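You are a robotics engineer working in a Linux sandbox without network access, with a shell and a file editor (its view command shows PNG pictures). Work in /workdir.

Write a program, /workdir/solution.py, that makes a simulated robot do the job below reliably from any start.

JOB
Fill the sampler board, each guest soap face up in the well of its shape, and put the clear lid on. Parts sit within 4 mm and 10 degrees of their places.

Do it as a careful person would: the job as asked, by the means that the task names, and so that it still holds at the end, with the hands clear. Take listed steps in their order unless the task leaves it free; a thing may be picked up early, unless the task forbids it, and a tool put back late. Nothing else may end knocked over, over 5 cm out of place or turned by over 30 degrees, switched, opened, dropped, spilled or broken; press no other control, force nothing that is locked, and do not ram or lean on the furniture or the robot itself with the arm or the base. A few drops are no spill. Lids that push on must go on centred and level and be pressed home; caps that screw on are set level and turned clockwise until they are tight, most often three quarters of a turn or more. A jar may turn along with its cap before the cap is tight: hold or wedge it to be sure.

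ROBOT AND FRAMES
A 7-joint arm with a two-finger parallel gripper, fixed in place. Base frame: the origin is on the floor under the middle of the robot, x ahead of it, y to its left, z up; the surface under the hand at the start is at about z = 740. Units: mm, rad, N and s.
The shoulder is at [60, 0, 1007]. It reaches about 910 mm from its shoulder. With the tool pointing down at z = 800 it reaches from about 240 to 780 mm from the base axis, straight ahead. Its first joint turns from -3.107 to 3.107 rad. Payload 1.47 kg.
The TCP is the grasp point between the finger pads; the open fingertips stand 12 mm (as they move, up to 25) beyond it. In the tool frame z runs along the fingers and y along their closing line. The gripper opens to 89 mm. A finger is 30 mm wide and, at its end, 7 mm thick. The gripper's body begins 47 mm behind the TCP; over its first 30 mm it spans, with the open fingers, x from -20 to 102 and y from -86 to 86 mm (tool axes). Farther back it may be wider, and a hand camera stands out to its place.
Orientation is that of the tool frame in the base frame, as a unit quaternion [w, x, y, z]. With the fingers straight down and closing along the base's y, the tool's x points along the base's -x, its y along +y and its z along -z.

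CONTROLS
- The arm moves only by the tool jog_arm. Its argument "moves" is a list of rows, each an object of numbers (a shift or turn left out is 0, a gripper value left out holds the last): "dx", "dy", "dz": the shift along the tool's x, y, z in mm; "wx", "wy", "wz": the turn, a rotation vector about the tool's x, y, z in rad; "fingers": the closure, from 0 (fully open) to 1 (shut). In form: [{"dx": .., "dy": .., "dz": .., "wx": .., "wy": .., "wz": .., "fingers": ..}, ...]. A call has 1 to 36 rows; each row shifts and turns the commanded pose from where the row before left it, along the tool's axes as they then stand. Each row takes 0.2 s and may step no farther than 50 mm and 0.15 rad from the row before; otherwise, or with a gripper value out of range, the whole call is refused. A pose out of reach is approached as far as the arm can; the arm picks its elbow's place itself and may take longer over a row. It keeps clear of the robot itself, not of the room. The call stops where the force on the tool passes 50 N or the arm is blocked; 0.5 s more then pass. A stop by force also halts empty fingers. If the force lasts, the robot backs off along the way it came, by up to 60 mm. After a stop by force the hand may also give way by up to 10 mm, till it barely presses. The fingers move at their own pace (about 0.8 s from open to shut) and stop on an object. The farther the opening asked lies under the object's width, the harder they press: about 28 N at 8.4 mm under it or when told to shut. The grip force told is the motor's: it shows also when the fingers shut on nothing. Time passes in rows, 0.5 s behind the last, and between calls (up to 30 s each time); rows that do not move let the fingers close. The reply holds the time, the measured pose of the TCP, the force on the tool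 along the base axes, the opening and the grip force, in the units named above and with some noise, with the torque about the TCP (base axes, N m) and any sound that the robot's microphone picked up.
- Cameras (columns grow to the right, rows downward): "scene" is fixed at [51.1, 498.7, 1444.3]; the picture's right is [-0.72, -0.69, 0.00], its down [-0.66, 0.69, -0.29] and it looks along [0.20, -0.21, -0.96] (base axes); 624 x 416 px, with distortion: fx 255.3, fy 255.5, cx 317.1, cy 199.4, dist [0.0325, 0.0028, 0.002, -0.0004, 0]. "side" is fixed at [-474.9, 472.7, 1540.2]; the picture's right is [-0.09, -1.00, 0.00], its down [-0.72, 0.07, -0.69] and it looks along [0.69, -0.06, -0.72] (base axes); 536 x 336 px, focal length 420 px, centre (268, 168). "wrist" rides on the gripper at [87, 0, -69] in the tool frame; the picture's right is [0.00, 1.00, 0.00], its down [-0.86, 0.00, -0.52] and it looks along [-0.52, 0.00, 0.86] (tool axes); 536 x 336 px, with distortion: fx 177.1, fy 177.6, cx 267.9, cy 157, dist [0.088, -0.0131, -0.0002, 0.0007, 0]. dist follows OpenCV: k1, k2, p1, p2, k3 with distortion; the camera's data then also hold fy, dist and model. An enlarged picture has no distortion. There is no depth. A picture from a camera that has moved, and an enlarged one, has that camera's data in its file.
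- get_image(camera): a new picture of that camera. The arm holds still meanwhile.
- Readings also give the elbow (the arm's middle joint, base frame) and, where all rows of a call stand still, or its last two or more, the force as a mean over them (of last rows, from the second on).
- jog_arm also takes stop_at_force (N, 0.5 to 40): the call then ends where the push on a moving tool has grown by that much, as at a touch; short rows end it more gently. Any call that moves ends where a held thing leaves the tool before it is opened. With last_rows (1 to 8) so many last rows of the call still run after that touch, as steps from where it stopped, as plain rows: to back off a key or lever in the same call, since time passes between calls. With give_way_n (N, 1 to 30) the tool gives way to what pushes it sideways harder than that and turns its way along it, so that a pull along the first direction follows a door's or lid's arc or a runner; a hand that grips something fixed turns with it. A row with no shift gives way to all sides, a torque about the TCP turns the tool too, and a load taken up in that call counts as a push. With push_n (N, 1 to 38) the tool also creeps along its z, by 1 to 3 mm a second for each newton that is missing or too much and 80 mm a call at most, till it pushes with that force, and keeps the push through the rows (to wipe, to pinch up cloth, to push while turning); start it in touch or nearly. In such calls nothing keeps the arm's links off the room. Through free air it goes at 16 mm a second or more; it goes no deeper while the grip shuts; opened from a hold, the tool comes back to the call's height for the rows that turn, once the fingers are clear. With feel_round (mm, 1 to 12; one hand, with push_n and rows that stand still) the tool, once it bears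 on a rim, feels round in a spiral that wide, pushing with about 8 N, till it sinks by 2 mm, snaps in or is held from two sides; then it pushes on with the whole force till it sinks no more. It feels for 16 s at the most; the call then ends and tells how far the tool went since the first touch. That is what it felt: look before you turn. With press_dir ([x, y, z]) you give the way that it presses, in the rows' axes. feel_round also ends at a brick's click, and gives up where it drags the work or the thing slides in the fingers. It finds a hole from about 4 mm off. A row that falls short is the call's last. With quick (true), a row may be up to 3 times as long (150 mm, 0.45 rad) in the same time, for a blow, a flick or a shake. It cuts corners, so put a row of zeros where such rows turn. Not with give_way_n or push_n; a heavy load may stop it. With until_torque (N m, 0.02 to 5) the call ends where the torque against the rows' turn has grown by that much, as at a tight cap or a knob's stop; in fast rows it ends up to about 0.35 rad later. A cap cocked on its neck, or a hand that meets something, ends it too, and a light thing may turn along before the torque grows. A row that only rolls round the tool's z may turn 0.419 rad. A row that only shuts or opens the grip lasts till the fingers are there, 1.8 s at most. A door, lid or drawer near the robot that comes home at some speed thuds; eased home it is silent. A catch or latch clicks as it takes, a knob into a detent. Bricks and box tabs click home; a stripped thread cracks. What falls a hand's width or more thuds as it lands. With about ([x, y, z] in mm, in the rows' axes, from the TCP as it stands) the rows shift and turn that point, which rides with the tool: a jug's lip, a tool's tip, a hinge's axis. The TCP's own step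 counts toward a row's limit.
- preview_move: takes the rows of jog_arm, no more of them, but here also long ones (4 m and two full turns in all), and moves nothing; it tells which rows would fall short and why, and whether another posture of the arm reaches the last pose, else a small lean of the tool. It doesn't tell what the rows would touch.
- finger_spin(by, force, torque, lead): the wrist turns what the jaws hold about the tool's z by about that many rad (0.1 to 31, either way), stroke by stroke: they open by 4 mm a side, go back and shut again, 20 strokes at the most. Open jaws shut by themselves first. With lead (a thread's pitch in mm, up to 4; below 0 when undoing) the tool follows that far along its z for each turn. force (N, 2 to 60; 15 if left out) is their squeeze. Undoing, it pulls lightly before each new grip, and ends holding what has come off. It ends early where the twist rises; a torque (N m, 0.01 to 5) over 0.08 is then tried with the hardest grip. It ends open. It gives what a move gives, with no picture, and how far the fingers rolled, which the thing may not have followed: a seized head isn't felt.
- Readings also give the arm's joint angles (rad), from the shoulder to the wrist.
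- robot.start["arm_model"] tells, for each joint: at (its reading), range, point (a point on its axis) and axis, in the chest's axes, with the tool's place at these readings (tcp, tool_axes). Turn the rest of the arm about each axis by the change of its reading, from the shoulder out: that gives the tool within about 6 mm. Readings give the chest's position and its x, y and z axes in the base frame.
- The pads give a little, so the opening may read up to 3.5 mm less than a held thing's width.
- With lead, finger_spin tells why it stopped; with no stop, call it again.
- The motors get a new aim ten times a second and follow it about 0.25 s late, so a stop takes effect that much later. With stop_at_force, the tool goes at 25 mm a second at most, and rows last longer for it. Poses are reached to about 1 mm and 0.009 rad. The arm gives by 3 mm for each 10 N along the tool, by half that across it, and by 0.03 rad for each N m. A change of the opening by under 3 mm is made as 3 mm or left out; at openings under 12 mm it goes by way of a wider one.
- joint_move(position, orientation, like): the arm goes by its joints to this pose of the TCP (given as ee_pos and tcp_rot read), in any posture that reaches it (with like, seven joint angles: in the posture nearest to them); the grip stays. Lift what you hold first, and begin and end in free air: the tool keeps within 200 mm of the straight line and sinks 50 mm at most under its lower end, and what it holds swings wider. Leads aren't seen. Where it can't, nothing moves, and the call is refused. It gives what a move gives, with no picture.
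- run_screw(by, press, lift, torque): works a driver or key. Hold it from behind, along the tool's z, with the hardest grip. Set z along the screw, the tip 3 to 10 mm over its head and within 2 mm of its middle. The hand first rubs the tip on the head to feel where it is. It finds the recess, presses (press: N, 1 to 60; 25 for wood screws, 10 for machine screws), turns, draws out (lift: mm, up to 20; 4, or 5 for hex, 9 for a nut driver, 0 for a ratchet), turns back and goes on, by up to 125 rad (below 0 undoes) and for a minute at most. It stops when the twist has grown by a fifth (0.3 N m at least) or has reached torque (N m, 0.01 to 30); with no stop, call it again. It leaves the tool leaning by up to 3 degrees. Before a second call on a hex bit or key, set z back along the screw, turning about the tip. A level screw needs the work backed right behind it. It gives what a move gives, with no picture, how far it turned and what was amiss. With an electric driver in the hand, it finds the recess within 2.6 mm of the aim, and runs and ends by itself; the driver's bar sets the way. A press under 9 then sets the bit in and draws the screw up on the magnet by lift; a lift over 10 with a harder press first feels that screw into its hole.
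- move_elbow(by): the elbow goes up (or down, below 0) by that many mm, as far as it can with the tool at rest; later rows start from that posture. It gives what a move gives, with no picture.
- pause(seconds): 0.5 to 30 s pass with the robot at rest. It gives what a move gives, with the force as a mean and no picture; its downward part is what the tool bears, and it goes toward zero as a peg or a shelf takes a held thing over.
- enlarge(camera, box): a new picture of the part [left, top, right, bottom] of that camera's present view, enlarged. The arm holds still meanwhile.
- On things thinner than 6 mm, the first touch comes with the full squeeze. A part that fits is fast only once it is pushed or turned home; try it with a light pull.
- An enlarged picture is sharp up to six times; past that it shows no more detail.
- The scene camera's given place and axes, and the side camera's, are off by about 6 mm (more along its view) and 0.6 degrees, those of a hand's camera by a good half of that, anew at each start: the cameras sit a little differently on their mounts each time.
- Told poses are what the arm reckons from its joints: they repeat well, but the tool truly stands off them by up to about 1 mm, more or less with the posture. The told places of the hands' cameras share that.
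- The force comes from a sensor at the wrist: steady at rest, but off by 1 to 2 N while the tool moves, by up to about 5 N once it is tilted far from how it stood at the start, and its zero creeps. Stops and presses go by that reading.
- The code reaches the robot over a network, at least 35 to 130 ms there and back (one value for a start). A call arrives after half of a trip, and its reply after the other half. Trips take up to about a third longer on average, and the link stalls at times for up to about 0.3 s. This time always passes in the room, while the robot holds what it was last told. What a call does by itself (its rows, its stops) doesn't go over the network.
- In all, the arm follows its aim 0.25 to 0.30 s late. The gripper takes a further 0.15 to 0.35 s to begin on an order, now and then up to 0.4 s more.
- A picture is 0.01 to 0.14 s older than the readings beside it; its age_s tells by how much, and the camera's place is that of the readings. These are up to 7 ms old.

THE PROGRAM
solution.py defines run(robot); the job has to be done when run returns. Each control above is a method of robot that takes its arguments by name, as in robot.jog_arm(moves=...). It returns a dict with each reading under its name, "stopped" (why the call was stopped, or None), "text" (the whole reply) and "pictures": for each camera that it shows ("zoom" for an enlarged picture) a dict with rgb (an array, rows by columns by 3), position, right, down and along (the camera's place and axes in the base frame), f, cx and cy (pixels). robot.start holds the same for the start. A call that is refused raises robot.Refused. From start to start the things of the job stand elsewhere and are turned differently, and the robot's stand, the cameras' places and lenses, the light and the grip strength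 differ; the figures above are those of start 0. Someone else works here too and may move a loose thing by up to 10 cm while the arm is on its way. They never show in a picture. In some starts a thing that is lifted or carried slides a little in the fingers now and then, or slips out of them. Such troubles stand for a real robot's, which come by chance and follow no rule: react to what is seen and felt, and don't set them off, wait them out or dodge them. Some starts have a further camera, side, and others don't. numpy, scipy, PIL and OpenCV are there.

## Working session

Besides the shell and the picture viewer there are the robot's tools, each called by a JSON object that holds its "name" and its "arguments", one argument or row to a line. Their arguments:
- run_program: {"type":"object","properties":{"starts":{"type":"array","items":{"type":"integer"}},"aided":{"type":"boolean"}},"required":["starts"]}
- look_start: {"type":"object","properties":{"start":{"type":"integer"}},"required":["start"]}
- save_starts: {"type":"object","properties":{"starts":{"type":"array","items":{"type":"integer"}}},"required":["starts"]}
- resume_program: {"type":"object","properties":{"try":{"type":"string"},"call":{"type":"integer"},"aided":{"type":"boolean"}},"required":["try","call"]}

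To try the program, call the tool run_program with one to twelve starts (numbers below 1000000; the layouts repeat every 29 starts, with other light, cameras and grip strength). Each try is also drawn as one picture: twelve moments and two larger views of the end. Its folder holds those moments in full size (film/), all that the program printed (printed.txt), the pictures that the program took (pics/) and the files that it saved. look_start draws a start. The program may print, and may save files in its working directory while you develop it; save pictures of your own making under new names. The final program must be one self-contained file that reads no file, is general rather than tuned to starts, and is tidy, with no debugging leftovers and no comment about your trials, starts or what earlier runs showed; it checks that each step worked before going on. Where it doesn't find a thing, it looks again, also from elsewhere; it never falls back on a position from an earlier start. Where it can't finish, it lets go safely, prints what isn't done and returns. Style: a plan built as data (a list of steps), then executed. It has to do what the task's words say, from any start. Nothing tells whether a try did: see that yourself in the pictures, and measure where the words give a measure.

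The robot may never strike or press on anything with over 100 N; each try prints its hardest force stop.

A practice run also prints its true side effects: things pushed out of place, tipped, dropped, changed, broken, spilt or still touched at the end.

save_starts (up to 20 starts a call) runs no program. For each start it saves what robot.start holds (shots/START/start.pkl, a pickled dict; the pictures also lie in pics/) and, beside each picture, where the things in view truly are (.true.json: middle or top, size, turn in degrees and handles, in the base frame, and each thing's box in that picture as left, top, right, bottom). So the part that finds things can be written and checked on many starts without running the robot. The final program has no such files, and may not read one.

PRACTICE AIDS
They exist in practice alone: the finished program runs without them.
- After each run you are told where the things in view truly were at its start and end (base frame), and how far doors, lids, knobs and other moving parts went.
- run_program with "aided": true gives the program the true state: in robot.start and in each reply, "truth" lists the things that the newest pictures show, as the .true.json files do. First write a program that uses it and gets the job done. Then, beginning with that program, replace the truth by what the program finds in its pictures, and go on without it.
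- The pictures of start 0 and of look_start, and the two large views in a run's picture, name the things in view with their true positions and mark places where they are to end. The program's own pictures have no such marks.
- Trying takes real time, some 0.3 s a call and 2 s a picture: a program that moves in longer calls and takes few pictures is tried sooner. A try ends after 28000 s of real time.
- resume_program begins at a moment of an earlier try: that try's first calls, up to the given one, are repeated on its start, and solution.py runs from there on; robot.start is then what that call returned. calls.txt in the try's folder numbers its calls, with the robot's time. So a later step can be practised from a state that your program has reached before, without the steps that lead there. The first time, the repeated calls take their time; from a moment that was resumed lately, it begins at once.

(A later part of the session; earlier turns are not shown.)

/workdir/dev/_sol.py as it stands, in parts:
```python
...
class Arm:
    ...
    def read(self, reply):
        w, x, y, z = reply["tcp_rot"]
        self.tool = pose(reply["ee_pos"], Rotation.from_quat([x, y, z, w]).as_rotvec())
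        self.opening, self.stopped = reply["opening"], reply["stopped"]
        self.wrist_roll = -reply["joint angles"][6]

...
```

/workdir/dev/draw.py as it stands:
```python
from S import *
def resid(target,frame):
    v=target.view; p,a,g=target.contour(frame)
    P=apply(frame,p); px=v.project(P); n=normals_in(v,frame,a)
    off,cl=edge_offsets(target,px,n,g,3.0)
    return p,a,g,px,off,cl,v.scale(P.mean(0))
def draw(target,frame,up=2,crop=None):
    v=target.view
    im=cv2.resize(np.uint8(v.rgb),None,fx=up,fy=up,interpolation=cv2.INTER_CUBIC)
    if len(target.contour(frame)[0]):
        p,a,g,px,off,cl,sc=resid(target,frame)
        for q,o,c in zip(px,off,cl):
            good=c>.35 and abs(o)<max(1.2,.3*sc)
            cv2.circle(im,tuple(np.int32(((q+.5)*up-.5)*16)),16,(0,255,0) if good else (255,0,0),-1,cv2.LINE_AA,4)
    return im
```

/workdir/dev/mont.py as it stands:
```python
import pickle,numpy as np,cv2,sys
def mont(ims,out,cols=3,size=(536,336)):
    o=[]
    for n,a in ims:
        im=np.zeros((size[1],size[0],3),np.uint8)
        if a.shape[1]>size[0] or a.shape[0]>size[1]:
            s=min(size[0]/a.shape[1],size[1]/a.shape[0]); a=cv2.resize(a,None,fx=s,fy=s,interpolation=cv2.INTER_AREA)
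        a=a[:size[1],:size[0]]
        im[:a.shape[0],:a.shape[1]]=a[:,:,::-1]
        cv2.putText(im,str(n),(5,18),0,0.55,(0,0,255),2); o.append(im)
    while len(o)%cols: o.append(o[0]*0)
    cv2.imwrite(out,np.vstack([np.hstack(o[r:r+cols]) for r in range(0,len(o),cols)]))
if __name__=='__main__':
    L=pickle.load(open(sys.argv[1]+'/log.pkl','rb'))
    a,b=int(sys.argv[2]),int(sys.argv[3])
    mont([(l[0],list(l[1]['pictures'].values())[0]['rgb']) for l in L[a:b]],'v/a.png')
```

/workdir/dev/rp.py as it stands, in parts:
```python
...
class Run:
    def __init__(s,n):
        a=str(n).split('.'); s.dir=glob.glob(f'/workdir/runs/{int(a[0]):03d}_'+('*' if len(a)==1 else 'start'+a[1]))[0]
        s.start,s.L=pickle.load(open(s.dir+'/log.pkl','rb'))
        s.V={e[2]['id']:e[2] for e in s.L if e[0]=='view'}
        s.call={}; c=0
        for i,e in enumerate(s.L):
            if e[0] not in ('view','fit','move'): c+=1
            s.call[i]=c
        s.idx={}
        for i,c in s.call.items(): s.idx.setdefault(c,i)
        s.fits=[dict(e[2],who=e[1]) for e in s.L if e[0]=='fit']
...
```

{"name": "run_program", "arguments": {
  "starts": [4,5,6,7,8,9,10,11]
}}

```text
start 4: the program ran to its end; ended at 350 s after 266 calls; force stops 0; side effects: none; picture: runs/010_start4/film.png
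truly, at the start (base frame, mm): sampler board middle [434.0, -302.0, 750.0], turned -52.0 degrees; heart guest soap middle [636.0, -100.0, 752.0], turned 128.0 degrees; star guest soap middle [401.0, -474.0, 752.0], turned 60.0 degrees; hexagon guest soap middle [621.0, -275.0, 752.0], turned -4.0 degrees; oval guest soap middle [722.0, 2.0, 752.0], turned 17.0 degrees; moon guest soap middle [266.0, -319.0, 752.0], turned -99.0 degrees; clover guest soap middle [534.0, 16.0, 752.0], turned 46.0 degrees; drop guest soap middle [191.0, -355.0, 752.0], turned -38.0 degrees; square guest soap middle [507.0, -123.0, 752.0], turned -171.0 degrees; triangle guest soap middle [870.0, -192.0, 752.0], turned -22.0 degrees; diamond guest soap middle [632.0, 48.0, 752.0], turned 75.0 degrees; clear sampler lid middle [291.0, -620.0, 771.0], turned 148.0 degrees
truly, at the end (base frame, mm): sampler board middle [434.0, -302.0, 750.0], turned -52.0 degrees; heart guest soap middle [388.0, -193.0, 762.0], turned -53.0 degrees; star guest soap middle [422.0, -239.0, 762.0], turned 92.0 degrees; hexagon guest soap middle [459.0, -284.0, 762.0], turned 8.0 degrees; oval guest soap middle [494.0, -329.0, 762.0], turned 127.0 degrees; moon guest soap middle [528.0, -373.0, 762.0], turned -52.0 degrees; clover guest soap middle [342.0, -231.0, 762.0], turned 37.0 degrees; drop guest soap middle [376.0, -275.0, 762.0], turned -52.0 degrees; square guest soap middle [411.0, -321.0, 762.0], turned 128.0 degrees; triangle guest soap middle [450.0, -363.0, 762.0], turned -52.0 degrees; diamond guest soap middle [480.0, -412.0, 762.0], turned -52.0 degrees; clear sampler lid middle [291.0, -620.0, 771.0], turned 148.0 degrees
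_soap drop q 0.99 n 180 face 1.00 [1.98 0.96 0.19]
   [222] fit measure        q 0.03 n 167 [  0.37  -1.28   0.     0.    -0.   191.18]
   [222] fit_standing_soap drop q 0.03 n 134 face 0.00 [ 5.88 -4.54 -0.  ]
seat the drop soap: the drop has been moved
   [226] fit_standing_soap drop q 0.01 n 162 face 0.00 [ 8.82 16.25  0.  ]
   [233] fit_standing_soap drop q 0.98 n 176 face 1.00 [1.88 0.76 0.23]
   [235] fit measure        q 0.96 n 167 [-0.1  -0.65  0.11  0.15 -0.03  3.55]
   [238] fit measure        q 0.90 n 156 [ 0.74  0.21  0.    0.05 -0.1   3.32]
   [238] pick_soap ('drop', array([ 252.5 , -279.77,  740.56]), 'lean 0.00 width 29.0 opening 28.8 roll -0.78', array([-0.28,  0.03,  0.27,  0.47, -2.13, -1.12]))
   [240] fit_held_soap q 0.95 n 165 [ -0.26   0.05   0.08   2.46 -10.65   3.36]
   [241] fit see_board      q 0.85 n 399 [ 0.04  0.17  0.25 -0.04 -0.14  2.45]
   [241] misfit 0.84 [ 0.68  0.44 59.27  7.21 -5.78 -2.31]
   [243] fit_held_soap q 0.93 n 165 [ 0.12 -0.08 -0.1   2.93  1.66 -0.18]
   [243] fit glimpse_board  q 0.85 n  48 [-0.11 -0.22 -0.11  0.02 -0.11  0.5 ]
   [243] misfit 0.75 [ 0.21  0.64 14.77 -2.41 -1.73 -4.08]
   [244] stop: stopped in row 12: the force on the tool changed by as much as was asked; the commanded po [-0.4, 0.4, 0.2] 28.8
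   [244] short [-0.17 -0.06  2.05 -2.91 -1.41 -5.24]
   [248] fit is_seated      q 0.99 n 100 [ 0.13 -0.14  0.21  2.98 -1.68  8.64]
done: seat the drop soap
   [252] fit_standing_soap oval q 1.00 n 182 face 1.00 [ 0.31  0.5  -0.36]
   [254] fit measure        q 0.95 n 164 [ 0.1   0.19 -0.33  0.17  0.02 -0.18]
   [257] fit measure        q 0.91 n 159 [ 0.64  0.56  0.07  0.23  0.03 -5.6 ]
   [257] pick_soap ('oval', array([722.38,   1.99, 739.97]), 'lean 0.00 width 28.0 opening 28.0 roll -1.59', array([ 0.73, -0.11,  0.64,  1.12,  2.66,  7.52]))
   [259] fit_held_soap q 0.88 n 162 [-0.01  0.04 -0.1  -3.36  4.22 -6.85]
   [260] fit see_board      q 0.84 n 307 [ 0.33  0.09 -0.08 -0.14 -0.04 -0.95]
   [260] misfit 0.75 [ 0.57  0.3  58.94  2.8  -2.75  7.27]
   [262] fit_held_soap q 0.88 n 162 [ 0.   -0.01 -0.08  0.89 -2.33  1.46]
   [262] fit glimpse_board  q 0.76 n  49 [-0.2   0.13  0.   -0.02 -0.07  0.02]
   [262] misfit 0.91 [ 0.36 -0.69 14.1   2.37 -0.22  5.73]
   [266] fit is_seated      q 0.89 n  85 [ 0.24 -0.19 -0.27  0.87 -0.57 -1.55]
done: seat the oval soap
NOT DONE: seat the square soap
NOT DONE: check the wells
NOT DONE: put the lid on
NOT DONE: check the lid
calls 266 pics 128 real 284 cpu 28

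start 5: the program ran to its end; ended at 337 s after 239 calls; force stops 0; side effects: none; picture: runs/010_start5/film.png
truly, at the start (base frame, mm): sampler board middle [324.0, 425.0, 750.0], turned -127.0 degrees; heart guest soap middle [-20.0, 595.0, 752.0], turned -12.0 degrees; star guest soap middle [454.0, 138.0, 752.0], turned -100.0 degrees; hexagon guest soap middle [15.0, 451.0, 752.0], turned -65.0 degrees; oval guest soap middle [126.0, 669.0, 752.0], turned 57.0 degrees; moon guest soap middle [670.0, 454.0, 752.0], turned -139.0 degrees; clover guest soap middle [233.0, 575.0, 752.0], turned -139.0 degrees; drop guest soap middle [494.0, 413.0, 752.0], turned -110.0 degrees; square guest soap middle [136.0, 457.0, 752.0], turned 63.0 degrees; triangle guest soap middle [436.0, 248.0, 752.0], turned 93.0 degrees; diamond guest soap middle [109.0, 750.0, 752.0], turned 127.0 degrees; clear sampler lid middle [661.0, 74.0, 771.0], turned -115.0 degrees
truly, at the end (base frame, mm): sampler board middle [324.0, 425.0, 750.0], turned -127.0 degrees; heart guest soap middle [417.0, 498.0, 762.0], turned -128.0 degrees; star guest soap middle [384.0, 453.0, 762.0], turned -55.0 degrees; hexagon guest soap middle [348.0, 407.0, 762.0], turned -68.0 degrees; oval guest soap middle [313.0, 362.0, 762.0], turned 52.0 degrees; moon guest soap middle [278.0, 317.0, 762.0], turned -127.0 degrees; clover guest soap middle [369.0, 534.0, 762.0], turned -127.0 degrees; drop guest soap middle [335.0, 488.0, 762.0], turned -128.0 degrees; square guest soap middle [300.0, 444.0, 762.0], turned 52.0 degrees; triangle guest soap middle [261.0, 397.0, 762.0], turned 112.0 degrees; diamond guest soap middle [231.0, 352.0, 762.0], turned 52.0 degrees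; clear sampler lid middle [324.0, 425.0, 780.0], turned 52.0 degrees
 0.73  58.38  -2.83 -10.05   6.67]
   [210] fit_held_soap q 0.91 n 154 [ 0.09  0.02 -0.21 -1.14 -1.52  2.48]
   [210] fit glimpse_board  q 0.78 n  31 [-0.15  0.05  0.07 -0.11 -0.12 -0.31]
   [210] misfit 0.80 [-0.78  0.1  14.89  0.07 -2.01 -0.69]
   [211] stop: stopped in row 13: the force on the tool changed by as much as was asked; the commanded po [-0.5, -0.3, 0.2] 27.9
   [211] short [-0.16  0.26  0.98 -0.38  1.02 -0.12]
   [215] fit is_seated      q 0.92 n  85 [ 0.28  0.19 -0.3   0.83  1.57 -6.77]
done: seat the oval soap
   [217] fit see_board      q 1.00 n 113 [ 0.61 -0.02  0.03 -0.    0.    0.91]
   [218] fit see_board      q 1.00 n 153 [ 0.12 -0.08  0.06 -0.01 -0.01  0.02]
   [218] fit is_seated      q 1.00 n 113 [-1.02 -0.32 -0.01  0.63 -1.12  2.65]
   [218] fit is_seated      q 0.99 n  77 [ 0.56  0.19  0.12 -0.28  0.51  0.45]
   [218] fit is_seated      q 0.97 n 115 [ 0.16  0.39 -0.19  0.57  0.53 -6.04]
   [218] fit is_seated      q 0.94 n 109 [ 0.35  0.45  0.09 -0.38  0.81 -2.27]
   [218] fit is_seated      q 1.00 n 113 [ 0.43  0.28 -0.04 -0.18  0.84 -3.78]
   [218] fit is_seated      q 0.91 n  89 [-0.28  0.35 -0.02 -0.1  -0.18 -2.  ]
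   [218] fit is_seated      q 1.00 n  85 [ 0.42 -0.16  0.01  0.25  0.33 -4.06]
   [218] fit is_seated      q 0.94 n 121 [ 0.01 -0.04  0.08  0.31 -0.1   2.38]
   [218] fit is_seated      q 0.97 n  66 [ 0.37  0.31  0.05 -0.3   0.48  0.5 ]
   [218] fit is_seated      q 1.00 n  91 [ 0.08  0.32 -0.13  0.26  0.54 -9.66]
done: check the wells
   [221] fit find_lid       q 0.95 n 405 [ 0.3  -1.48 -0.31  0.39 -0.22 12.51]
   [223] fit measure        q 1.00 n 371 [-0.22  0.15  0.1   0.09 -0.27 -0.6 ]
   [226] fit measure        q 1.00 n 235 [ 0.12  1.15 -0.05 -0.11 -0.12 -1.07]
   [229] fit_held_lid q 0.92 n 237 [ 0.14  0.04 -0.02  0.08  3.45 -6.54]
   [230] fit see_board      q 0.94 n 211 [-0.14 -0.17 -0.15 -0.   -0.01 -0.47]
   [230] misfit 2.28 [ 1.87  0.84 59.34  0.02 -3.55  1.71]
   [233] fit_held_lid q 0.90 n 237 [ 0.19  0.01 -0.05  0.15  0.27  0.98]
   [233] fit glimpse_board  q 0.55 n  95 [-0.2  -0.19  0.   -0.2   0.18  0.22]
   [233] misfit 0.55 [ 0.29  0.46 14.2  -0.11 -3.38  0.04]
   [234] stop: stopped in row 13: the force on the tool changed by as much as was asked; the commanded po [-0.4, -0.2, -2.1] 27.5
   [234] short [ 0.41  0.77  1.54 -2.58 -2.61 -1.44]
done: put the lid on
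   [239] fit check_lid      q 0.95 n 417 [ 0.54  0.24  0.03  6.14 -2.37  1.26]
done: check the lid
calls 239 pics 113 real 277 cpu 26

start 6: the program ran to its end; ended at 315 s after 223 calls; force stops 0; side effects: none; picture: runs/010_start6/film.png
truly, at the start (base frame, mm): sampler board middle [531.0, 74.0, 750.0], turned 167.0 degrees; heart guest soap middle [691.0, 318.0, 752.0], turned -118.0 degrees; star guest soap middle [457.0, -139.0, 752.0], turned 22.0 degrees; hexagon guest soap middle [439.0, 313.0, 752.0], turned -122.0 degrees; oval guest soap middle [471.0, 460.0, 752.0], turned -77.0 degrees; moon guest soap middle [303.0, 41.0, 752.0], turned 3.0 degrees; clover guest soap middle [337.0, 403.0, 752.0], turned -166.0 degrees; drop guest soap middle [631.0, -83.0, 752.0], turned -53.0 degrees; square guest soap middle [618.0, 261.0, 752.0], turned 94.0 degrees; triangle guest soap middle [348.0, 326.0, 752.0], turned 135.0 degrees; diamond guest soap middle [675.0, 418.0, 752.0], turned -96.0 degrees; clear sampler lid middle [557.0, -294.0, 771.0], turned 171.0 degrees
truly, at the end (base frame, mm): sampler board middle [532.0, 74.0, 750.0], turned 167.0 degrees; heart guest soap middle [636.0, 19.0, 762.0], turned 167.0 degrees; star guest soap middle [580.0, 33.0, 762.0], turned 23.0 degrees; hexagon guest soap middle [526.0, 45.0, 762.0], turned -133.0 degrees; oval guest soap middle [470.0, 59.0, 762.0], turned -13.0 degrees; moon guest soap middle [415.0, 72.0, 762.0], turned 167.0 degrees; clover guest soap middle [650.0, 78.0, 762.0], turned 167.0 degrees; drop guest soap middle [594.0, 90.0, 762.0], turned 167.0 degrees; square guest soap middle [539.0, 103.0, 762.0], turned 77.0 degrees; triangle guest soap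 middle [479.0, 120.0, 762.0], turned 47.0 degrees; diamond guest soap middle [427.0, 130.0, 762.0], turned -13.0 degrees; clear sampler lid middle [532.0, 74.0, 780.0], turned -13.0 degrees
rd      q 1.00 n 149 [ 0.01  0.01  0.03  0.02 -0.01 -0.53]
   [193] fit is_seated      q 1.00 n 113 [-0.11  0.59 -0.11 -0.44 -0.41  1.18]
   [193] fit is_seated      q 1.00 n  92 [ 0.28 -0.64  0.15  0.77  0.28 -1.99]
   [193] fit is_seated      q 0.98 n  81 [ 0.12  0.13 -0.05  0.01  0.05 -4.28]
   [193] fit is_seated      q 0.96 n 109 [-0.13 -0.03 -0.06  0.64  0.06 -2.18]
   [193] fit is_seated      q 1.00 n 114 [ 0.62 -0.38 -0.06  1.05  0.61  0.14]
   [193] fit is_seated      q 0.94 n  89 [ 0.54  0.41  0.04 -0.4   0.34 -1.17]
   [193] fit is_seated      q 1.00 n 108 [-0.27  0.21  0.03 -0.17 -0.4   6.04]
   [193] fit is_seated      q 0.99 n 120 [ 0.13 -0.23  0.12  0.29  0.14  7.12]
   [193] fit is_seated      q 0.95 n  66 [ 0.03  0.22 -0.03 -0.27 -0.02  0.94]
   [193] fit is_seated      q 1.00 n  81 [ 0.47  0.28 -0.18  0.23  0.01  3.32]
done: check the wells
   [196] fit find_lid       q 0.76 n 405 [-1.47 -1.45 -0.33 -0.02 -0.44 12.42]
   [198] fit measure        q 0.97 n 386 [-0.45 -0.04  0.56 -0.04 -0.13 -1.72]
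   [201] fit measure        q 0.97 n 233 [ 0.7   0.38  0.08 -0.01  0.03 -2.45]
   [204] fit_held_lid q 0.95 n 233 [ 0.22  0.01 -0.04  0.47  0.89 -3.92]
   [205] fit see_board      q 1.00 n 213 [-0.06  0.3  -0.16  0.09 -0.01  0.59]
   [205] misfit 0.63 [ 0.26 -0.33 59.27 -1.84  0.61 -1.33]
   [208] fit_held_lid q 0.97 n 234 [-0.03 -0.    0.03 -0.47  0.65  0.23]
   [208] fit glimpse_board  q 0.78 n  96 [-0.04 -0.05 -0.    0.04 -0.05 -0.41]
   [208] misfit 1.38 [ 0.07  0.27 14.54 -1.15  0.74  6.7 ]
   [211] fit_held_lid q 0.99 n 234 [ 0.01 -0.01 -0.   -0.04 -0.01 -0.01]
   [211] fit glimpse_board  q 0.82 n  97 [-0.1   0.04 -0.15  0.05  0.07 -0.08]
   [211] misfit 1.20 [ 0.44  0.8  14.19  6.22 -3.85 -1.72]
   [214] fit_held_lid q 0.95 n 234 [-0.07 -0.01  0.    0.    0.    0.25]
   [214] fit glimpse_board  q 0.81 n  95 [ 0.14 -0.1   0.03 -0.02 -0.22 -0.39]
   [214] misfit 1.00 [-0.21 -0.71 14.39 -1.59  0.77 -1.63]
   [217] fit_held_lid q 1.00 n 232 [ 0.05 -0.01 -0.01 -0.12  0.01 -0.07]
   [217] fit glimpse_board  q 0.80 n  96 [-0.08 -0.04  0.02  0.05  0.02 -0.15]
   [217] misfit 0.64 [ 0.19  0.4  14.57 -1.5   0.7  -1.16]
   [218] stop: stopped in row 13: the force on the tool changed by as much as was asked; the commanded po [0.0, -0.8, -2.4] 27.8
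   [218] short [-0.16 -0.32  1.49 -2.54 -0.09 -3.61]
done: put the lid on
   [223] fit check_lid      q 0.94 n 418 [-0.11 -0.57  0.27  4.1  -5.52  0.96]
done: check the lid
calls 223 pics 105 real 264 cpu 22

start 7: the program ran to its end; ended at 351 s after 233 calls; force stops 0; side effects: none; picture: runs/010_start7/film.png
truly, at the start (base frame, mm): sampler board middle [643.0, 48.0, 750.0], turned 1.0 degrees; heart guest soap middle [374.0, 397.0, 752.0], turned -65.0 degrees; star guest soap middle [310.0, 73.0, 752.0], turned -159.0 degrees; hexagon guest soap middle [697.0, 165.0, 752.0], turned -79.0 degrees; oval guest soap middle [674.0, 443.0, 752.0], turned 147.0 degrees; moon guest soap middle [328.0, 180.0, 752.0], turned -168.0 degrees; clover guest soap middle [485.0, 163.0, 752.0], turned 19.0 degrees; drop guest soap middle [362.0, 245.0, 752.0], turned 110.0 degrees; square guest soap middle [521.0, 539.0, 752.0], turned -57.0 degrees; triangle guest soap middle [338.0, 493.0, 752.0], turned -51.0 degrees; diamond guest soap middle [424.0, 561.0, 752.0], turned -85.0 degrees; clear sampler lid middle [475.0, -273.0, 771.0], turned 19.0 degrees
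truly, at the end (base frame, mm): sampler board middle [643.0, 48.0, 750.0], turned 1.0 degrees; heart guest soap middle [529.0, 75.0, 762.0], turned 1.0 degrees; star guest soap middle [586.0, 75.0, 762.0], turned -143.0 degrees; hexagon guest soap middle [643.0, 78.0, 762.0], turned -58.0 degrees; oval guest soap middle [633.0, 256.0, 754.0], turned 144.0 degrees; moon guest soap middle [756.0, 81.0, 762.0], turned 1.0 degrees; clover guest soap middle [531.0, 15.0, 762.0], turned 1.0 degrees; drop guest soap middle [587.0, 17.0, 762.0], turned 2.0 degrees; square guest soap middle [645.0, 18.0, 762.0], turned -88.0 degrees; triangle guest soap middle [706.0, 17.0, 762.0], turned -119.0 degrees; diamond guest soap middle [759.0, 20.0, 762.0], turned -179.0 degrees; clear sampler lid middle [475.0, -273.0, 771.0], turned 19.0 degrees
ean 0.00 width 29.0 opening 28.9 roll -0.26', array([ 0.83, -0.02,  0.1 , -0.34,  0.28, -2.62]))
   [201] fit_held_soap q 0.97 n 160 [  0.14   0.58  -0.07   7.84   4.8  -83.53]
   [202] fit see_board      q 0.99 n 347 [-0.49 -0.26  0.17 -0.06  0.13  1.  ]
   [202] misfit 2.75 [ -0.72   0.83  58.55  -1.16 -10.55  85.75]
   [204] fit_held_soap q 0.96 n 154 [  0.57   0.35   0.08   2.1   25.09 -56.51]
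   [204] fit glimpse_board  q 0.47 n  19 [ 0.31 -0.    0.01 -0.    0.05  0.31]
   [204] misfit 2.46 [ -1.03  -0.87  14.66 -25.63   2.79  55.14]
   [206] fit_held_soap q 0.97 n 154 [ 0.03  0.02 -0.01 -1.2   1.92 -3.58]
   [206] fit glimpse_board  q 0.55 n  22 [ 0.08 -0.16 -0.07  0.06 -0.03  0.31]
   [206] misfit 0.42 [ 0.39  0.01 14.41 -7.63  1.64  1.4 ]
   [210] fit is_seated      q 1.00 n  96 [-0.46  0.23  0.41  3.41 -1.25 10.18]
done: seat the drop soap
   [213] fit_standing_soap oval q 1.00 n 145 face 1.00 [ 0.45  0.19 -0.18]
   [215] fit measure        q 0.97 n 159 [ 0.05 -0.31 -0.18 -0.04  0.04 -0.9 ]
   [218] fit measure        q 0.78 n 156 [-0.61  0.5   0.02 -0.13 -0.    2.97]
   [218] fit_standing_soap oval q 0.79 n 156 face 1.00 [-0.61  0.5   0.02]
   [218] pick_soap ('oval', array([672.41, 443.31, 741.16]), 'lean 0.22 width 28.0 opening 27.9 roll 0.45', array([ 0.62, -0.09,  0.32,  1.26, -2.32, -1.56]))
   [219] stop: stopped in row 5: the held thing left the tool; the commanded pose is now the measured one [0.0, -0.5, 0.2] 0.0
   [219] short [ -21.68  280.32    0.72  -27.24    1.97 -440.89]
seat the oval soap: the oval slipped out of the fingers
   [223] fit_standing_soap oval q 0.00 n 121 face 0.00 [15. 15.  0.]
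   [226] fit_standing_soap oval q 1.00 n 145 face 1.00 [ 0.48  0.53 -0.24]
   [228] fit measure        q 0.99 n 164 [-0.02 -0.08 -0.1  -0.02  0.02 -0.36]
   [231] fit measure        q 0.83 n 149 [-0.83  0.41  0.11 -0.05  0.16 -1.11]
   [231] fit_standing_soap oval q 0.82 n 148 face 1.00 [-0.83  0.42  0.12]
   [231] pick_soap ('oval', array([660.12, 437.09, 741.1 ]), 'lean 0.15 width 28.0 opening 27.9 roll 0.54', array([ 0.56, -0.07,  0.46, -1.5 ,  1.24, -1.61]))
   [232] stop: stopped in row 9: the held thing left the tool; the commanded pose is now the measured one [0.1, -1.8, -0.2] 0.0
   [232] short [ -13.03  117.19   -0.35  -14.39   -1.05 -136.16]
seat the oval soap: the oval slipped out of the fingers
NOT DONE: seat the oval soap
NOT DONE: check the wells
NOT DONE: put the lid on
NOT DONE: check the lid
calls 233 pics 106 real 275 cpu 26

start 8: the program ran to its end; ended at 351 s after 249 calls; force stops 0; side effects: none; picture: runs/010_start8/film.png
truly, at the start (base frame, mm): sampler board middle [586.0, -34.0, 750.0], turned -174.0 degrees; heart guest soap middle [706.0, 196.0, 752.0], turned 134.0 degrees; star guest soap middle [325.0, 130.0, 752.0], turned -144.0 degrees; hexagon guest soap middle [439.0, 511.0, 752.0], turned 9.0 degrees; oval guest soap middle [526.0, 571.0, 752.0], turned -127.0 degrees; moon guest soap middle [486.0, -164.0, 752.0], turned 37.0 degrees; clover guest soap middle [360.0, 378.0, 752.0], turned -46.0 degrees; drop guest soap middle [357.0, -25.0, 752.0], turned 76.0 degrees; square guest soap middle [672.0, 115.0, 752.0], turned 159.0 degrees; triangle guest soap middle [541.0, 270.0, 752.0], turned -76.0 degrees; diamond guest soap middle [572.0, 392.0, 752.0], turned 162.0 degrees; clear sampler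 lid middle [517.0, -362.0, 771.0], turned -6.0 degrees
truly, at the end (base frame, mm): sampler board middle [586.0, -34.0, 750.0], turned -174.0 degrees; heart guest soap middle [703.0, -50.0, 762.0], turned -174.0 degrees; star guest soap middle [647.0, -59.0, 762.0], turned -174.0 degrees; hexagon guest soap middle [590.0, -65.0, 762.0], turned -54.0 degrees; oval guest soap middle [533.0, -71.0, 762.0], turned -174.0 degrees; moon guest soap middle [477.0, -76.0, 762.0], turned -174.0 degrees; clover guest soap middle [697.0, 8.0, 762.0], turned -174.0 degrees; drop guest soap middle [640.0, 1.0, 762.0], turned -174.0 degrees; square guest soap middle [583.0, -4.0, 762.0], turned -174.0 degrees; triangle guest soap middle [531.0, -8.0, 762.0], turned -54.0 degrees; diamond guest soap middle [470.0, -17.0, 762.0], turned -173.0 degrees; clear sampler lid middle [587.0, -35.0, 780.0], turned 6.0 degrees
-0.69  0.09 59.03 20.79 -3.61 -2.77]
   [220] fit_held_soap q 0.91 n 163 [ 0.12 -0.02 -0.17  0.51  2.8  -3.63]
   [220] fit glimpse_board  q 0.60 n  24 [ 0.18 -0.11 -0.04  0.04  0.    0.33]
   [220] misfit 0.64 [ 0.28  0.37 14.6  -4.32  1.62  8.99]
   [221] stop: stopped in row 12: the force on the tool changed by as much as was asked; the commanded po [-0.8, 0.4, 0.5] 28.1
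   [221] short [-0.13  0.03  1.7  -5.12  0.76  3.87]
   [225] fit is_seated      q 1.00 n  85 [-0.25 -0.78 -0.05  3.27 -0.11 -1.07]
done: seat the oval soap
   [227] fit see_board      q 0.99 n 129 [-0.03 -0.3   0.06 -0.01  0.01 -0.49]
   [228] fit see_board      q 1.00 n 154 [ 0.09  0.36  0.12 -0.02  0.01 -0.3 ]
   [228] fit is_seated      q 1.00 n 111 [-0.04 -0.   -0.03 -0.2  -0.33  0.42]
   [228] fit is_seated      q 0.83 n 104 [ 0.32 -0.03 -0.   -0.04  0.32  3.31]
   [228] fit is_seated      q 0.98 n  97 [ 0.94  0.09 -0.17 -0.46  0.81 -4.37]
   [228] fit is_seated      q 0.89 n  76 [-0.1   0.5   0.04 -0.54 -0.27  0.81]
   [228] fit is_seated      q 1.00 n  97 [ 0.52 -0.75 -0.2   0.3   0.26 -1.82]
   [228] fit is_seated      q 0.91 n  92 [ 0.52 -0.1   0.09  0.93 -0.32 -0.39]
   [228] fit is_seated      q 1.00 n  86 [ 0.34  0.12 -0.07 -0.07  0.27  6.21]
   [228] fit is_seated      q 0.98 n 119 [-0.05  0.16  0.05  0.34 -0.04 -4.36]
   [228] fit is_seated      q 0.71 n  77 [ 0.3   0.22  0.07  0.07  0.19 -4.88]
   [228] fit is_seated      q 0.99 n  96 [-0.16 -0.88 -0.14  0.46 -0.62 -0.61]
done: check the wells
   [231] fit find_lid       q 1.00 n 431 [-0.54 -0.53  0.41  0.17 -0.21 -2.56]
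   [233] fit measure        q 1.00 n 374 [ 0.36 -0.05  0.15  0.01 -0.03 -0.8 ]
   [236] fit measure        q 1.00 n 254 [-1.1   0.71 -0.08 -0.08  0.04 -1.78]
   [239] fit_held_lid q 1.00 n 256 [ 0.23 -0.08 -0.01 -0.6   1.2   0.62]
   [240] fit see_board      q 0.99 n 234 [-0.13 -0.23  0.1  -0.05  0.01  0.31]
   [240] misfit 1.27 [-1.16 -0.   57.95  1.04  3.43 -1.15]
   [243] fit_held_lid q 0.99 n 255 [-0.07 -0.06 -0.   -0.24 -0.29 -1.22]
   [243] fit glimpse_board  q 0.98 n 109 [ 0.14 -0.06 -0.   -0.07 -0.1  -0.07]
   [243] misfit 0.58 [-0.2   0.53 14.25  1.27  4.17  0.12]
   [244] stop: stopped in row 13: the force on the tool changed by as much as was asked; the commanded po [-1.0, 0.4, -1.1] 27.7
   [244] short [ 0.06  0.17  0.85 -3.37  0.93 -2.08]
done: put the lid on
   [249] fit check_lid      q 1.00 n 418 [ 0.27 -0.19  0.35 -2.82 -4.29 -2.3 ]
done: check the lid
calls 249 pics 112 real 290 cpu 24

start 9: the program ran to its end; ended at 298 s after 214 calls; force stops 0; side effects: none; picture: runs/010_start9/film.png
truly, at the start (base frame, mm): sampler board middle [441.0, 45.0, 750.0], turned 166.0 degrees; heart guest soap middle [568.0, 247.0, 752.0], turned -60.0 degrees; star guest soap middle [432.0, -164.0, 752.0], turned 154.0 degrees; hexagon guest soap middle [528.0, 451.0, 752.0], turned -66.0 degrees; oval guest soap middle [519.0, 373.0, 752.0], turned -38.0 degrees; moon guest soap middle [489.0, -288.0, 752.0], turned -108.0 degrees; clover guest soap middle [453.0, 232.0, 752.0], turned 163.0 degrees; drop guest soap middle [594.0, -141.0, 752.0], turned 60.0 degrees; square guest soap middle [326.0, 322.0, 752.0], turned -30.0 degrees; triangle guest soap middle [740.0, 119.0, 752.0], turned -3.0 degrees; diamond guest soap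 middle [664.0, 98.0, 752.0], turned -33.0 degrees; clear sampler lid middle [508.0, -531.0, 771.0], turned -12.0 degrees
truly, at the end (base frame, mm): sampler board middle [441.0, 45.0, 750.0], turned 166.0 degrees; heart guest soap middle [546.0, -11.0, 762.0], turned 166.0 degrees; star guest soap middle [490.0, 0.0, 762.0], turned 166.0 degrees; hexagon guest soap middle [434.0, 16.0, 762.0], turned -74.0 degrees; oval guest soap middle [379.0, 30.0, 762.0], turned -13.0 degrees; moon guest soap middle [325.0, 42.0, 762.0], turned 167.0 degrees; clover guest soap middle [560.0, 48.0, 762.0], turned 167.0 degrees; drop guest soap middle [504.0, 60.0, 762.0], turned 166.0 degrees; square guest soap middle [449.0, 74.0, 762.0], turned -103.0 degrees; triangle guest soap middle [390.0, 91.0, 762.0], turned 47.0 degrees; diamond guest soap middle [339.0, 101.0, 762.0], turned -13.0 degrees; clear sampler lid middle [441.0, 45.0, 780.0], turned 166.0 degrees
 14.49  4.77  0.36 -4.13]
   [183] stop: stopped in row 12: the force on the tool changed by as much as was asked; the commanded po [0.8, -0.3, 0.5] 28.0
   [183] short [ 0.11  0.22  1.42  5.01  1.57 -4.16]
   [187] fit is_seated      q 0.85 n  85 [-0.3   0.43 -0.49  1.61 -0.8   2.57]
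done: seat the oval soap
   [189] fit see_board      q 0.99 n 109 [-0.03  0.17 -0.02  0.01  0.01  2.11]
   [190] fit see_board      q 1.00 n 146 [-0.   -0.15  0.03  0.04 -0.03 -1.24]
   [190] fit is_seated      q 1.00 n 113 [ 0.14 -0.14 -0.04  0.4  -0.08  5.88]
   [190] fit is_seated      q 0.93 n  70 [ 0.09 -0.73  0.17  0.92  0.2  -3.74]
   [190] fit is_seated      q 0.97 n 116 [ 0.28  0.02 -0.14  0.55 -0.14  4.52]
   [190] fit is_seated      q 0.94 n 109 [ 0.19 -0.13  0.01  0.82  0.56  1.82]
   [190] fit is_seated      q 1.00 n  95 [-0.12 -0.06 -0.04  0.57 -0.12  0.05]
   [190] fit is_seated      q 0.89 n  89 [ 0.53  0.11  0.1   0.12  0.21 -2.58]
   [190] fit is_seated      q 1.00 n  85 [ 0.84  0.09 -0.17 -0.01  0.78  3.33]
   [190] fit is_seated      q 1.00 n  93 [ 0.88 -0.44  0.06  0.75  0.83  0.59]
   [190] fit is_seated      q 0.89 n  75 [ 0.35 -0.7   0.12  0.77  0.32  1.76]
   [190] fit is_seated      q 1.00 n  93 [-0.34  0.56 -0.16  0.19 -0.85 -2.09]
done: check the wells
   [193] fit find_lid       q 0.96 n 385 [-1.35  0.56  0.05  0.14 -0.24 -3.21]
   [195] fit measure        q 1.00 n 386 [-0.03 -0.21 -0.18  0.02  0.22 -1.08]
   [198] fit measure        q 1.00 n 237 [ 1.86  0.05  0.19 -0.03  0.04 -1.21]
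   [201] fit_held_lid q 0.95 n 240 [ -0.17  -0.06   1.79   4.45  -0.81 -40.13]
   [202] fit see_board      q 0.96 n 214 [-0.07 -0.1  -0.26  0.1  -0.01 -0.74]
   [202] misfit 7.16 [ 0.05 -0.24 56.98  0.72 -0.16 41.31]
   [205] fit_held_lid q 0.96 n 248 [ 0.03 -0.   -0.04  0.06 -0.67  0.08]
   [205] fit glimpse_board  q 0.71 n  96 [ 0.1   0.02  0.07  0.05 -0.07  0.08]
   [205] misfit 1.26 [ 0.27  0.12 14.37 -0.    1.04  5.93]
   [208] fit_held_lid q 0.97 n 248 [ 0.01  0.    0.01  0.08 -0.03 -0.31]
   [208] fit glimpse_board  q 0.71 n  96 [ 0.01 -0.06 -0.06 -0.02 -0.06 -0.18]
   [208] misfit 0.66 [ 0.25  0.04 14.76 -0.42  0.8  -2.71]
   [209] stop: stopped in row 12: the force on the tool changed by as much as was asked; the commanded po [1.0, -0.5, -2.6] 28.0
   [209] short [ 0.05  0.5   1.64  1.55  0.61 -0.59]
done: put the lid on
   [214] fit check_lid      q 0.94 n 417 [ -0.81   0.41   0.24   2.7  -11.48   2.5 ]
done: check the lid
calls 214 pics 100 real 247 cpu 19

start 10: the program ran to its end; ended at 337 s after 224 calls; force stops 0; side effects: none; picture: runs/010_start10/film.png
truly, at the start (base frame, mm): sampler board middle [491.0, 60.0, 750.0], turned -99.0 degrees; heart guest soap middle [310.0, 73.0, 752.0], turned -177.0 degrees; star guest soap middle [453.0, -146.0, 752.0], turned 116.0 degrees; hexagon guest soap middle [687.0, 147.0, 752.0], turned -99.0 degrees; oval guest soap middle [349.0, 181.0, 752.0], turned -115.0 degrees; moon guest soap middle [638.0, -132.0, 752.0], turned 72.0 degrees; clover guest soap middle [380.0, 472.0, 752.0], turned -67.0 degrees; drop guest soap middle [346.0, -42.0, 752.0], turned 84.0 degrees; square guest soap middle [376.0, 315.0, 752.0], turned 127.0 degrees; triangle guest soap middle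 [473.0, 421.0, 752.0], turned -110.0 degrees; diamond guest soap middle [473.0, 272.0, 752.0], turned 83.0 degrees; clear sampler lid middle [485.0, -356.0, 771.0], turned 102.0 degrees
truly, at the end (base frame, mm): sampler board middle [491.0, 60.0, 750.0], turned -99.0 degrees; heart guest soap middle [537.0, 168.0, 762.0], turned -99.0 degrees; star guest soap middle [529.0, 111.0, 762.0], turned 118.0 degrees; hexagon guest soap middle [522.0, 55.0, 762.0], turned -99.0 degrees; oval guest soap middle [513.0, -1.0, 762.0], turned -99.0 degrees; moon guest soap middle [504.0, -56.0, 762.0], turned -99.0 degrees; clover guest soap middle [480.0, 177.0, 762.0], turned -99.0 degrees; drop guest soap middle [472.0, 120.0, 762.0], turned -98.0 degrees; square guest soap middle [462.0, 64.0, 762.0], turned 81.0 degrees; triangle guest soap middle [459.0, 7.0, 762.0], turned -98.0 degrees; diamond guest soap middle [445.0, -48.0, 762.0], turned 81.0 degrees; clear sampler lid middle [492.0, 59.0, 780.0], turned 81.0 degrees
.65 [-0.13  0.62 59.18  3.51 19.61 -0.5 ]
   [195] fit_held_soap q 0.90 n 157 [ 0.16  0.02 -0.18  0.36  0.6  -3.54]
   [195] fit glimpse_board  q 0.65 n  26 [-0.07 -0.03  0.02 -0.01 -0.02 -0.12]
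   [195] misfit 0.83 [-0.69  0.35 14.83 -0.08  4.13  3.62]
   [196] stop: stopped in row 13: the force on the tool changed by as much as was asked; the commanded po [0.0, -0.3, -0.2] 27.9
   [196] short [ 0.5  -0.29  1.23 -1.15  5.31  0.21]
   [200] fit is_seated      q 1.00 n  85 [ 1.18 -0.18 -0.41  0.16  0.32 -3.25]
done: seat the oval soap
   [202] fit see_board      q 0.99 n 134 [ 0.69  0.34 -0.04  0.   -0.    1.2 ]
   [203] fit see_board      q 1.00 n 160 [-0.23 -0.05 -0.01  0.01 -0.01 -0.37]
   [203] fit is_seated      q 1.00 n 111 [-0.05 -0.11 -0.02  0.45 -0.39 -2.05]
   [203] fit is_seated      q 0.94 n 103 [ 0.56 -0.41 -0.12  0.38  0.45  7.06]
   [203] fit is_seated      q 0.99 n 114 [ 0.47 -0.03 -0.18  0.33 -0.37  6.93]
   [203] fit is_seated      q 0.99 n  76 [-0.44  0.   -0.   -0.34 -0.89  4.02]
   [203] fit is_seated      q 1.00 n  97 [ 0.55 -0.56 -0.17  0.69  0.12 -1.74]
   [203] fit is_seated      q 0.96 n  91 [ 0.64 -0.01 -0.12  0.3   0.68 -2.41]
   [203] fit is_seated      q 0.99 n  86 [ 0.25  0.35 -0.12 -0.33  0.23 -1.44]
   [203] fit is_seated      q 0.99 n 119 [ 0.17 -0.23 -0.08  0.38  0.   -9.49]
   [203] fit is_seated      q 0.89 n  71 [ 0.35 -0.3  -0.11  0.44  0.27  0.41]
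   [203] fit is_seated      q 1.00 n  96 [ 0.69 -0.35 -0.14  0.73  0.18  2.87]
done: check the wells
   [206] fit find_lid       q 0.94 n 408 [1.15 0.69 0.15 0.23 0.11 2.24]
   [208] fit measure        q 0.87 n 401 [-0.43  0.42  0.2   0.31 -0.3  -0.54]
   [211] fit measure        q 0.93 n 258 [-0.37  0.62 -0.15 -0.01 -0.07  0.83]
   [214] fit_held_lid q 0.78 n 263 [ 0.75 -0.16 -0.26  0.5  -4.61  9.35]
   [215] fit see_board      q 0.95 n 236 [ 0.62 -0.33  0.09 -0.07  0.08 -4.84]
   [215] misfit 1.76 [-0.5   1.16 59.94  3.25  9.86  3.4 ]
   [218] fit_held_lid q 0.92 n 259 [-0.66 -0.05  0.26 -2.14  3.43 -8.21]
   [218] fit glimpse_board  q 0.58 n 108 [-0.17 -0.12 -0.23 -0.02  0.03  0.7 ]
   [218] misfit 0.60 [ 0.25  0.05 14.72 -4.85 -1.45  2.03]
   [219] stop: stopped in row 13: the force on the tool changed by as much as was asked; the commanded po [0.2, -0.3, -2.3] 27.9
   [219] short [ 0.33  0.2   2.26 -2.88 -1.09  0.92]
done: put the lid on
   [224] fit check_lid      q 0.95 n 420 [-0.13 -0.71  0.48  4.75 -5.49  0.65]
done: check the lid
calls 224 pics 105 real 271 cpu 24

start 11: the program ran to its end; ended at 307 s after 215 calls; force stops 0; side effects: none; picture: runs/010_start11/film.png
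truly, at the start (base frame, mm): sampler board middle [484.0, 577.0, 750.0], turned 171.0 degrees; heart guest soap middle [123.0, 451.0, 752.0], turned -18.0 degrees; star guest soap middle [595.0, 397.0, 752.0], turned -119.0 degrees; hexagon guest soap middle [216.0, 591.0, 752.0], turned 44.0 degrees; oval guest soap middle [3.0, 601.0, 752.0], turned 51.0 degrees; moon guest soap middle [349.0, 411.0, 752.0], turned -121.0 degrees; clover guest soap middle [114.0, 607.0, 752.0], turned -20.0 degrees; drop guest soap middle [229.0, 506.0, 752.0], turned -55.0 degrees; square guest soap middle [40.0, 539.0, 752.0], turned -158.0 degrees; triangle guest soap middle [161.0, 714.0, 752.0], turned 144.0 degrees; diamond guest soap middle [244.0, 725.0, 752.0], turned -27.0 degrees; clear sampler lid middle [673.0, 187.0, 771.0], turned -89.0 degrees
truly, at the end (base frame, mm): sampler board middle [484.0, 577.0, 750.0], turned 171.0 degrees; heart guest soap middle [593.0, 530.0, 762.0], turned 170.0 degrees; star guest soap middle [537.0, 537.0, 762.0], turned -117.0 degrees; hexagon guest soap middle [479.0, 548.0, 762.0], turned 50.0 degrees; oval guest soap middle [422.0, 557.0, 762.0], turned -9.0 degrees; moon guest soap middle [368.0, 565.0, 762.0], turned 171.0 degrees; clover guest soap middle [602.0, 589.0, 762.0], turned -99.0 degrees; drop guest soap middle [545.0, 597.0, 762.0], turned 170.0 degrees; square guest soap middle [490.0, 606.0, 762.0], turned 170.0 degrees; triangle guest soap middle [430.0, 619.0, 762.0], turned 50.0 degrees; diamond guest soap middle [376.0, 625.0, 762.0], turned -9.0 degrees; clear sampler lid middle [545.0, 192.0, 771.0], turned -74.0 degrees
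1.1 , 739.9 ]), 'lean 0.00 width 28.0 opening 28.0 roll 0.91', array([-0.03, -0.31, -0.29, -1.78,  3.53,  1.41]))
   [179] fit_held_soap q 0.81 n 151 [-0.17  0.03  0.19  0.19  0.98  5.15]
   [180] fit see_board      q 1.00 n 340 [-0.   -0.41  0.25 -0.07  0.28 -0.18]
   [180] misfit 0.36 [-0.23  0.1  58.57  5.41 -2.15 -4.84]
   [182] fit_held_soap q 0.85 n 151 [ 0.23 -0.03 -0.28  1.59  1.45 -3.91]
   [182] fit glimpse_board  q 0.75 n  30 [-0.01 -0.08  0.07 -0.05  0.02 -0.03]
   [182] misfit 0.58 [ 0.51  0.23 14.73 -1.02  2.78 -0.91]
   [186] fit is_seated      q 0.89 n  91 [-0.69  0.34 -0.47  1.61 -0.94  8.58]
done: seat the oval soap
   [188] fit see_board      q 0.99 n 144 [0.28 0.11 0.05 0.03 0.03 1.07]
   [189] fit see_board      q 1.00 n 156 [-0.06 -0.1   0.11  0.04  0.05 -0.4 ]
   [189] fit is_seated      q 0.92 n 119 [-0.16 -0.25  0.03  0.73 -0.64  7.83]
   [189] fit is_seated      q 0.89 n  93 [ 0.22 -0.15  0.    0.32  0.31  6.3 ]
   [189] fit is_seated      q 1.00 n  47 [ 0.63  0.13 -0.11 -0.16  0.5  -3.08]
   [189] fit is_seated      q 0.99 n 111 [ 0.59  0.63 -0.1   0.01  1.07 -1.32]
   [189] fit is_seated      q 0.98 n  96 [ 0.27  0.2  -0.12  0.46  0.01 -4.08]
   [189] fit is_seated      q 0.98 n  95 [ 0.2   0.41 -0.04 -0.18  0.5   1.94]
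   [189] fit is_seated      q 0.83 n 109 [-0.2   0.24  0.03 -0.04 -0.34  4.37]
   [189] fit is_seated      q 1.00 n  68 [ 0.45 -0.2  -0.02  0.22  0.39 -0.02]
   [189] fit is_seated      q 1.00 n  78 [ 0.25  0.16 -0.03 -0.12  0.28 -1.35]
   [189] fit is_seated      q 0.80 n  80 [-0.78  0.23  0.05  0.08 -1.11 -2.68]
done: check the wells
   [192] fit find_lid       q 0.94 n 426 [ 0.61 -0.6   0.04  0.03 -0.34  8.4 ]
   [194] fit measure        q 0.99 n 376 [ 0.16 -0.06  0.01  0.17 -0.19 -1.36]
   [197] fit measure        q 1.00 n 267 [-0.17  0.47 -0.16 -0.08 -0.19 -1.34]
   [200] fit_held_lid q 0.94 n 259 [ 0.05 -0.17 -0.15 13.05 -1.1  -5.28]
   [201] fit see_board      q 0.97 n 211 [ 0.09  0.1  -0.2   0.11 -0.03 -1.08]
put the lid on: the lid needs another grip
   [202] short [-0.43 -1.38 -2.88  3.11 -1.68 -7.13]
   [205] fit find_lid       q 0.35 n 442 [  2.2    3.55   0.     0.     0.   -11.19]
   [212] fit find_lid       q 0.60 n 257 [ -9.02  17.57   0.01   0.01   0.01 -11.  ]
   [213] SOUND ['heard: thud']
   [214] fit measure        q 0.00 n 373 [ -1.33  -2.62   0.    -0.    -0.   -67.05]
put the lid on: the lid has been moved
NOT DONE: put the lid on
NOT DONE: check the lid
calls 215 pics 105 real 248 cpu 23
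```

```bash
cd /workdir/runs && for r in 010_*; do echo == $r; grep -E "^[a-zA-Z]|SOUND|left the tool" $r/printed.txt | grep -v "^done" | cut -c1-190; awk '/fit_held/{gsub(/[\[\]]/," "); if (($7)^2+($8)^2+($9)^2>0.8 || ($10)^2+($11)^2+($12)^2>900) print}' $r/printed.txt; done; grep -n -B12 -A14 "square is not seated" 010_start4/printed.txt | cut -c1-170 | head -60
```

```text
== 010_start10
seat the moon soap: the moon has been moved
calls 224 pics 105 real 271 cpu 24
    174  fit_held_soap q 0.85 n 165    6.69  -0.01  -0.23  -2.58 -52.57   9.21 
== 010_start11
put the lid on: the lid needs another grip
   [213] SOUND ['heard: thud']
put the lid on: the lid has been moved
NOT DONE: put the lid on
NOT DONE: check the lid
calls 215 pics 105 real 248 cpu 23
== 010_start4
   [172] stop: stopped in row 12: the held thing left the tool; the commanded pose is now the measured on [-0.4, 0.5, 0.1] 0.0
seat the square soap: the square slipped out of the fingers
seat the square soap: the square was not found
seat the drop soap: the drop has been moved
NOT DONE: seat the square soap
NOT DONE: check the wells
NOT DONE: put the lid on
NOT DONE: check the lid
calls 266 pics 128 real 284 cpu 28
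    95  fit_held_soap q 0.98 n 179    3.06   0.01   0.43  -0.68 -38.77  14.7  
    155  fit_held_soap q 0.90 n 147   -0.76  -0.04   0.49  -0.16 -24.42   9.98 
== 010_start5
seat the moon soap: the moon has been moved
   [123] stop: stopped in row 4: the held thing left the tool; the commanded pose is now the measured one [-0.8, -0.1, 0.1] 0.0
seat the clover soap: the clover slipped out of the fingers
calls 239 pics 113 real 277 cpu 26
    54  fit_held_soap q 0.93 n 191   3.01 -0.04  2.84  0.8   6.66 -0.49 
    155  fit_held_soap q 0.92 n 147  -1.41 -0.04  5.31  0.22  3.45 13.   
== 010_start6
calls 223 pics 105 real 264 cpu 22
    23  fit_held_soap q 0.94 n 195   1.84  0.01  0.75 -3.19 47.95  6.18 
    59  fit_held_soap q 0.92 n 151  -0.46  0.1   2.29 -1.74  2.88  1.96 
    111  fit_held_soap q 0.90 n 166  0.1  0.01 2.63 0.45 4.54 1.26 
    148  fit_held_soap q 0.96 n 112   -0.13  -0.    -0.    -0.87 -30.44   1.43 
== 010_start7
seat the moon soap: the moon has been moved
   [152] stop: stopped in row 13: the held thing left the tool; the commanded pose is now the measured on [0.3, -0.2, 0.0] 0.0
seat the diamond soap: the diamond slipped out of the fingers
   [219] stop: stopped in row 5: the held thing left the tool; the commanded pose is now the measured one [0.0, -0.5, 0.2] 0.0
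seat the oval soap: the oval slipped out of the fingers
   [232] stop: stopped in row 9: the held thing left the tool; the commanded pose is now the measured one [0.1, -1.8, -0.2] 0.0
seat the oval soap: the oval slipped out of the fingers
NOT DONE: seat the oval soap
NOT DONE: check the wells
NOT DONE: put the lid on
NOT DONE: check the lid
calls 233 pics 106 real 275 cpu 26
    201  fit_held_soap q 0.97 n 160    0.14   0.58  -0.07   7.84   4.8  -83.53 
    204  fit_held_soap q 0.96 n 154    0.57   0.35   0.08   2.1   25.09 -56.51 
== 010_start8
   [203] stop: stopped in row 10: the held thing left the tool; the commanded pose is now the measured on [-1.0, 0.4, -0.2] 0.0
seat the oval soap: the oval slipped out of the fingers
calls 249 pics 112 real 290 cpu 24
    76  fit_held_soap q 0.95 n 157    2.67  -0.12   0.1   -4.41 -19.33 -23.35 
    93  fit_held_soap q 0.96 n 162   -0.14  -0.14   5.14   9.6  -12.21  -5.06 
== 010_start9
calls 214 pics 100 real 247 cpu 19
    201  fit_held_lid q 0.95 n 240   -0.17  -0.06   1.79   4.45  -0.81 -40.13 
```

```bash
cd /workdir/dev && python3 - <<'E'
import re
s=open('rp.py').read()
s=s.replace("""s.dir=glob.glob(f'/workdir/runs/{int(n):03d}_*')[0] if str(n).isdigit() else n""","""a=str(n).split('.'); s.dir=glob.glob(f'/workdir/runs/{int(a[0]):03d}_'+('*' if len(a)==1 else 'start'+a[1]))[0]""")
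open('rp.py','w').write(s)
E
sed -n '/fit_standing_soap oval/,$p' ../runs/010_start7/printed.txt | cut -c1-170; python3 rp.py 10.7 218 222p 223p 225p 226p 231; tail -22 ../runs/010_start7/calls.txt | cut -c1-200
```

```text
   [213] fit_standing_soap oval q 1.00 n 145 face 1.00 [ 0.45  0.19 -0.18]
   [215] fit measure        q 0.97 n 159 [ 0.05 -0.31 -0.18 -0.04  0.04 -0.9 ]
   [218] fit measure        q 0.78 n 156 [-0.61  0.5   0.02 -0.13 -0.    2.97]
   [218] fit_standing_soap oval q 0.79 n 156 face 1.00 [-0.61  0.5   0.02]
   [218] pick_soap ('oval', array([672.41, 443.31, 741.16]), 'lean 0.22 width 28.0 opening 27.9 roll 0.45', array([ 0.62, -0.09,  0.32,  1.26, -2.32, -1.56]))
   [219] stop: stopped in row 5: the held thing left the tool; the commanded pose is now the measured one [0.0, -0.5, 0.2] 0.0
   [219] short [ -21.68  280.32    0.72  -27.24    1.97 -440.89]
seat the oval soap: the oval slipped out of the fingers
   [223] fit_standing_soap oval q 0.00 n 121 face 0.00 [15. 15.  0.]
   [226] fit_standing_soap oval q 1.00 n 145 face 1.00 [ 0.48  0.53 -0.24]
   [228] fit measure        q 0.99 n 164 [-0.02 -0.08 -0.1  -0.02  0.02 -0.36]
   [231] fit measure        q 0.83 n 149 [-0.83  0.41  0.11 -0.05  0.16 -1.11]
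   [231] fit_standing_soap oval q 0.82 n 148 face 1.00 [-0.83  0.42  0.12]
   [231] pick_soap ('oval', array([660.12, 437.09, 741.1 ]), 'lean 0.15 width 28.0 opening 27.9 roll 0.54', array([ 0.56, -0.07,  0.46, -1.5 ,  1.24, -1.61]))
   [232] stop: stopped in row 9: the held thing left the tool; the commanded pose is now the measured one [0.1, -1.8, -0.2] 0.0
   [232] short [ -13.03  117.19   -0.35  -14.39   -1.05 -136.16]
seat the oval soap: the oval slipped out of the fingers
NOT DONE: seat the oval soap
NOT DONE: check the wells
NOT DONE: put the lid on
NOT DONE: check the lid
calls 233 pics 106 real 275 cpu 26
212 325.2 s get_image
213 325.4 s enlarge
214 327.8 s jog_arm
215 327.9 s enlarge
216 330.2 s jog_arm
217 332.3 s jog_arm
218 332.4 s enlarge
219 334.4 s jog_arm
220 335.5 s jog_arm
221 337.6 s jog_arm
222 337.7 s get_image
223 337.9 s enlarge
224 339.7 s jog_arm
225 339.9 s get_image
226 340.1 s enlarge
227 342.6 s jog_arm
228 342.8 s enlarge
229 345.1 s jog_arm
230 347.1 s jog_arm
231 347.3 s enlarge
232 349.8 s jog_arm
233 350.8 s jog_arm
```

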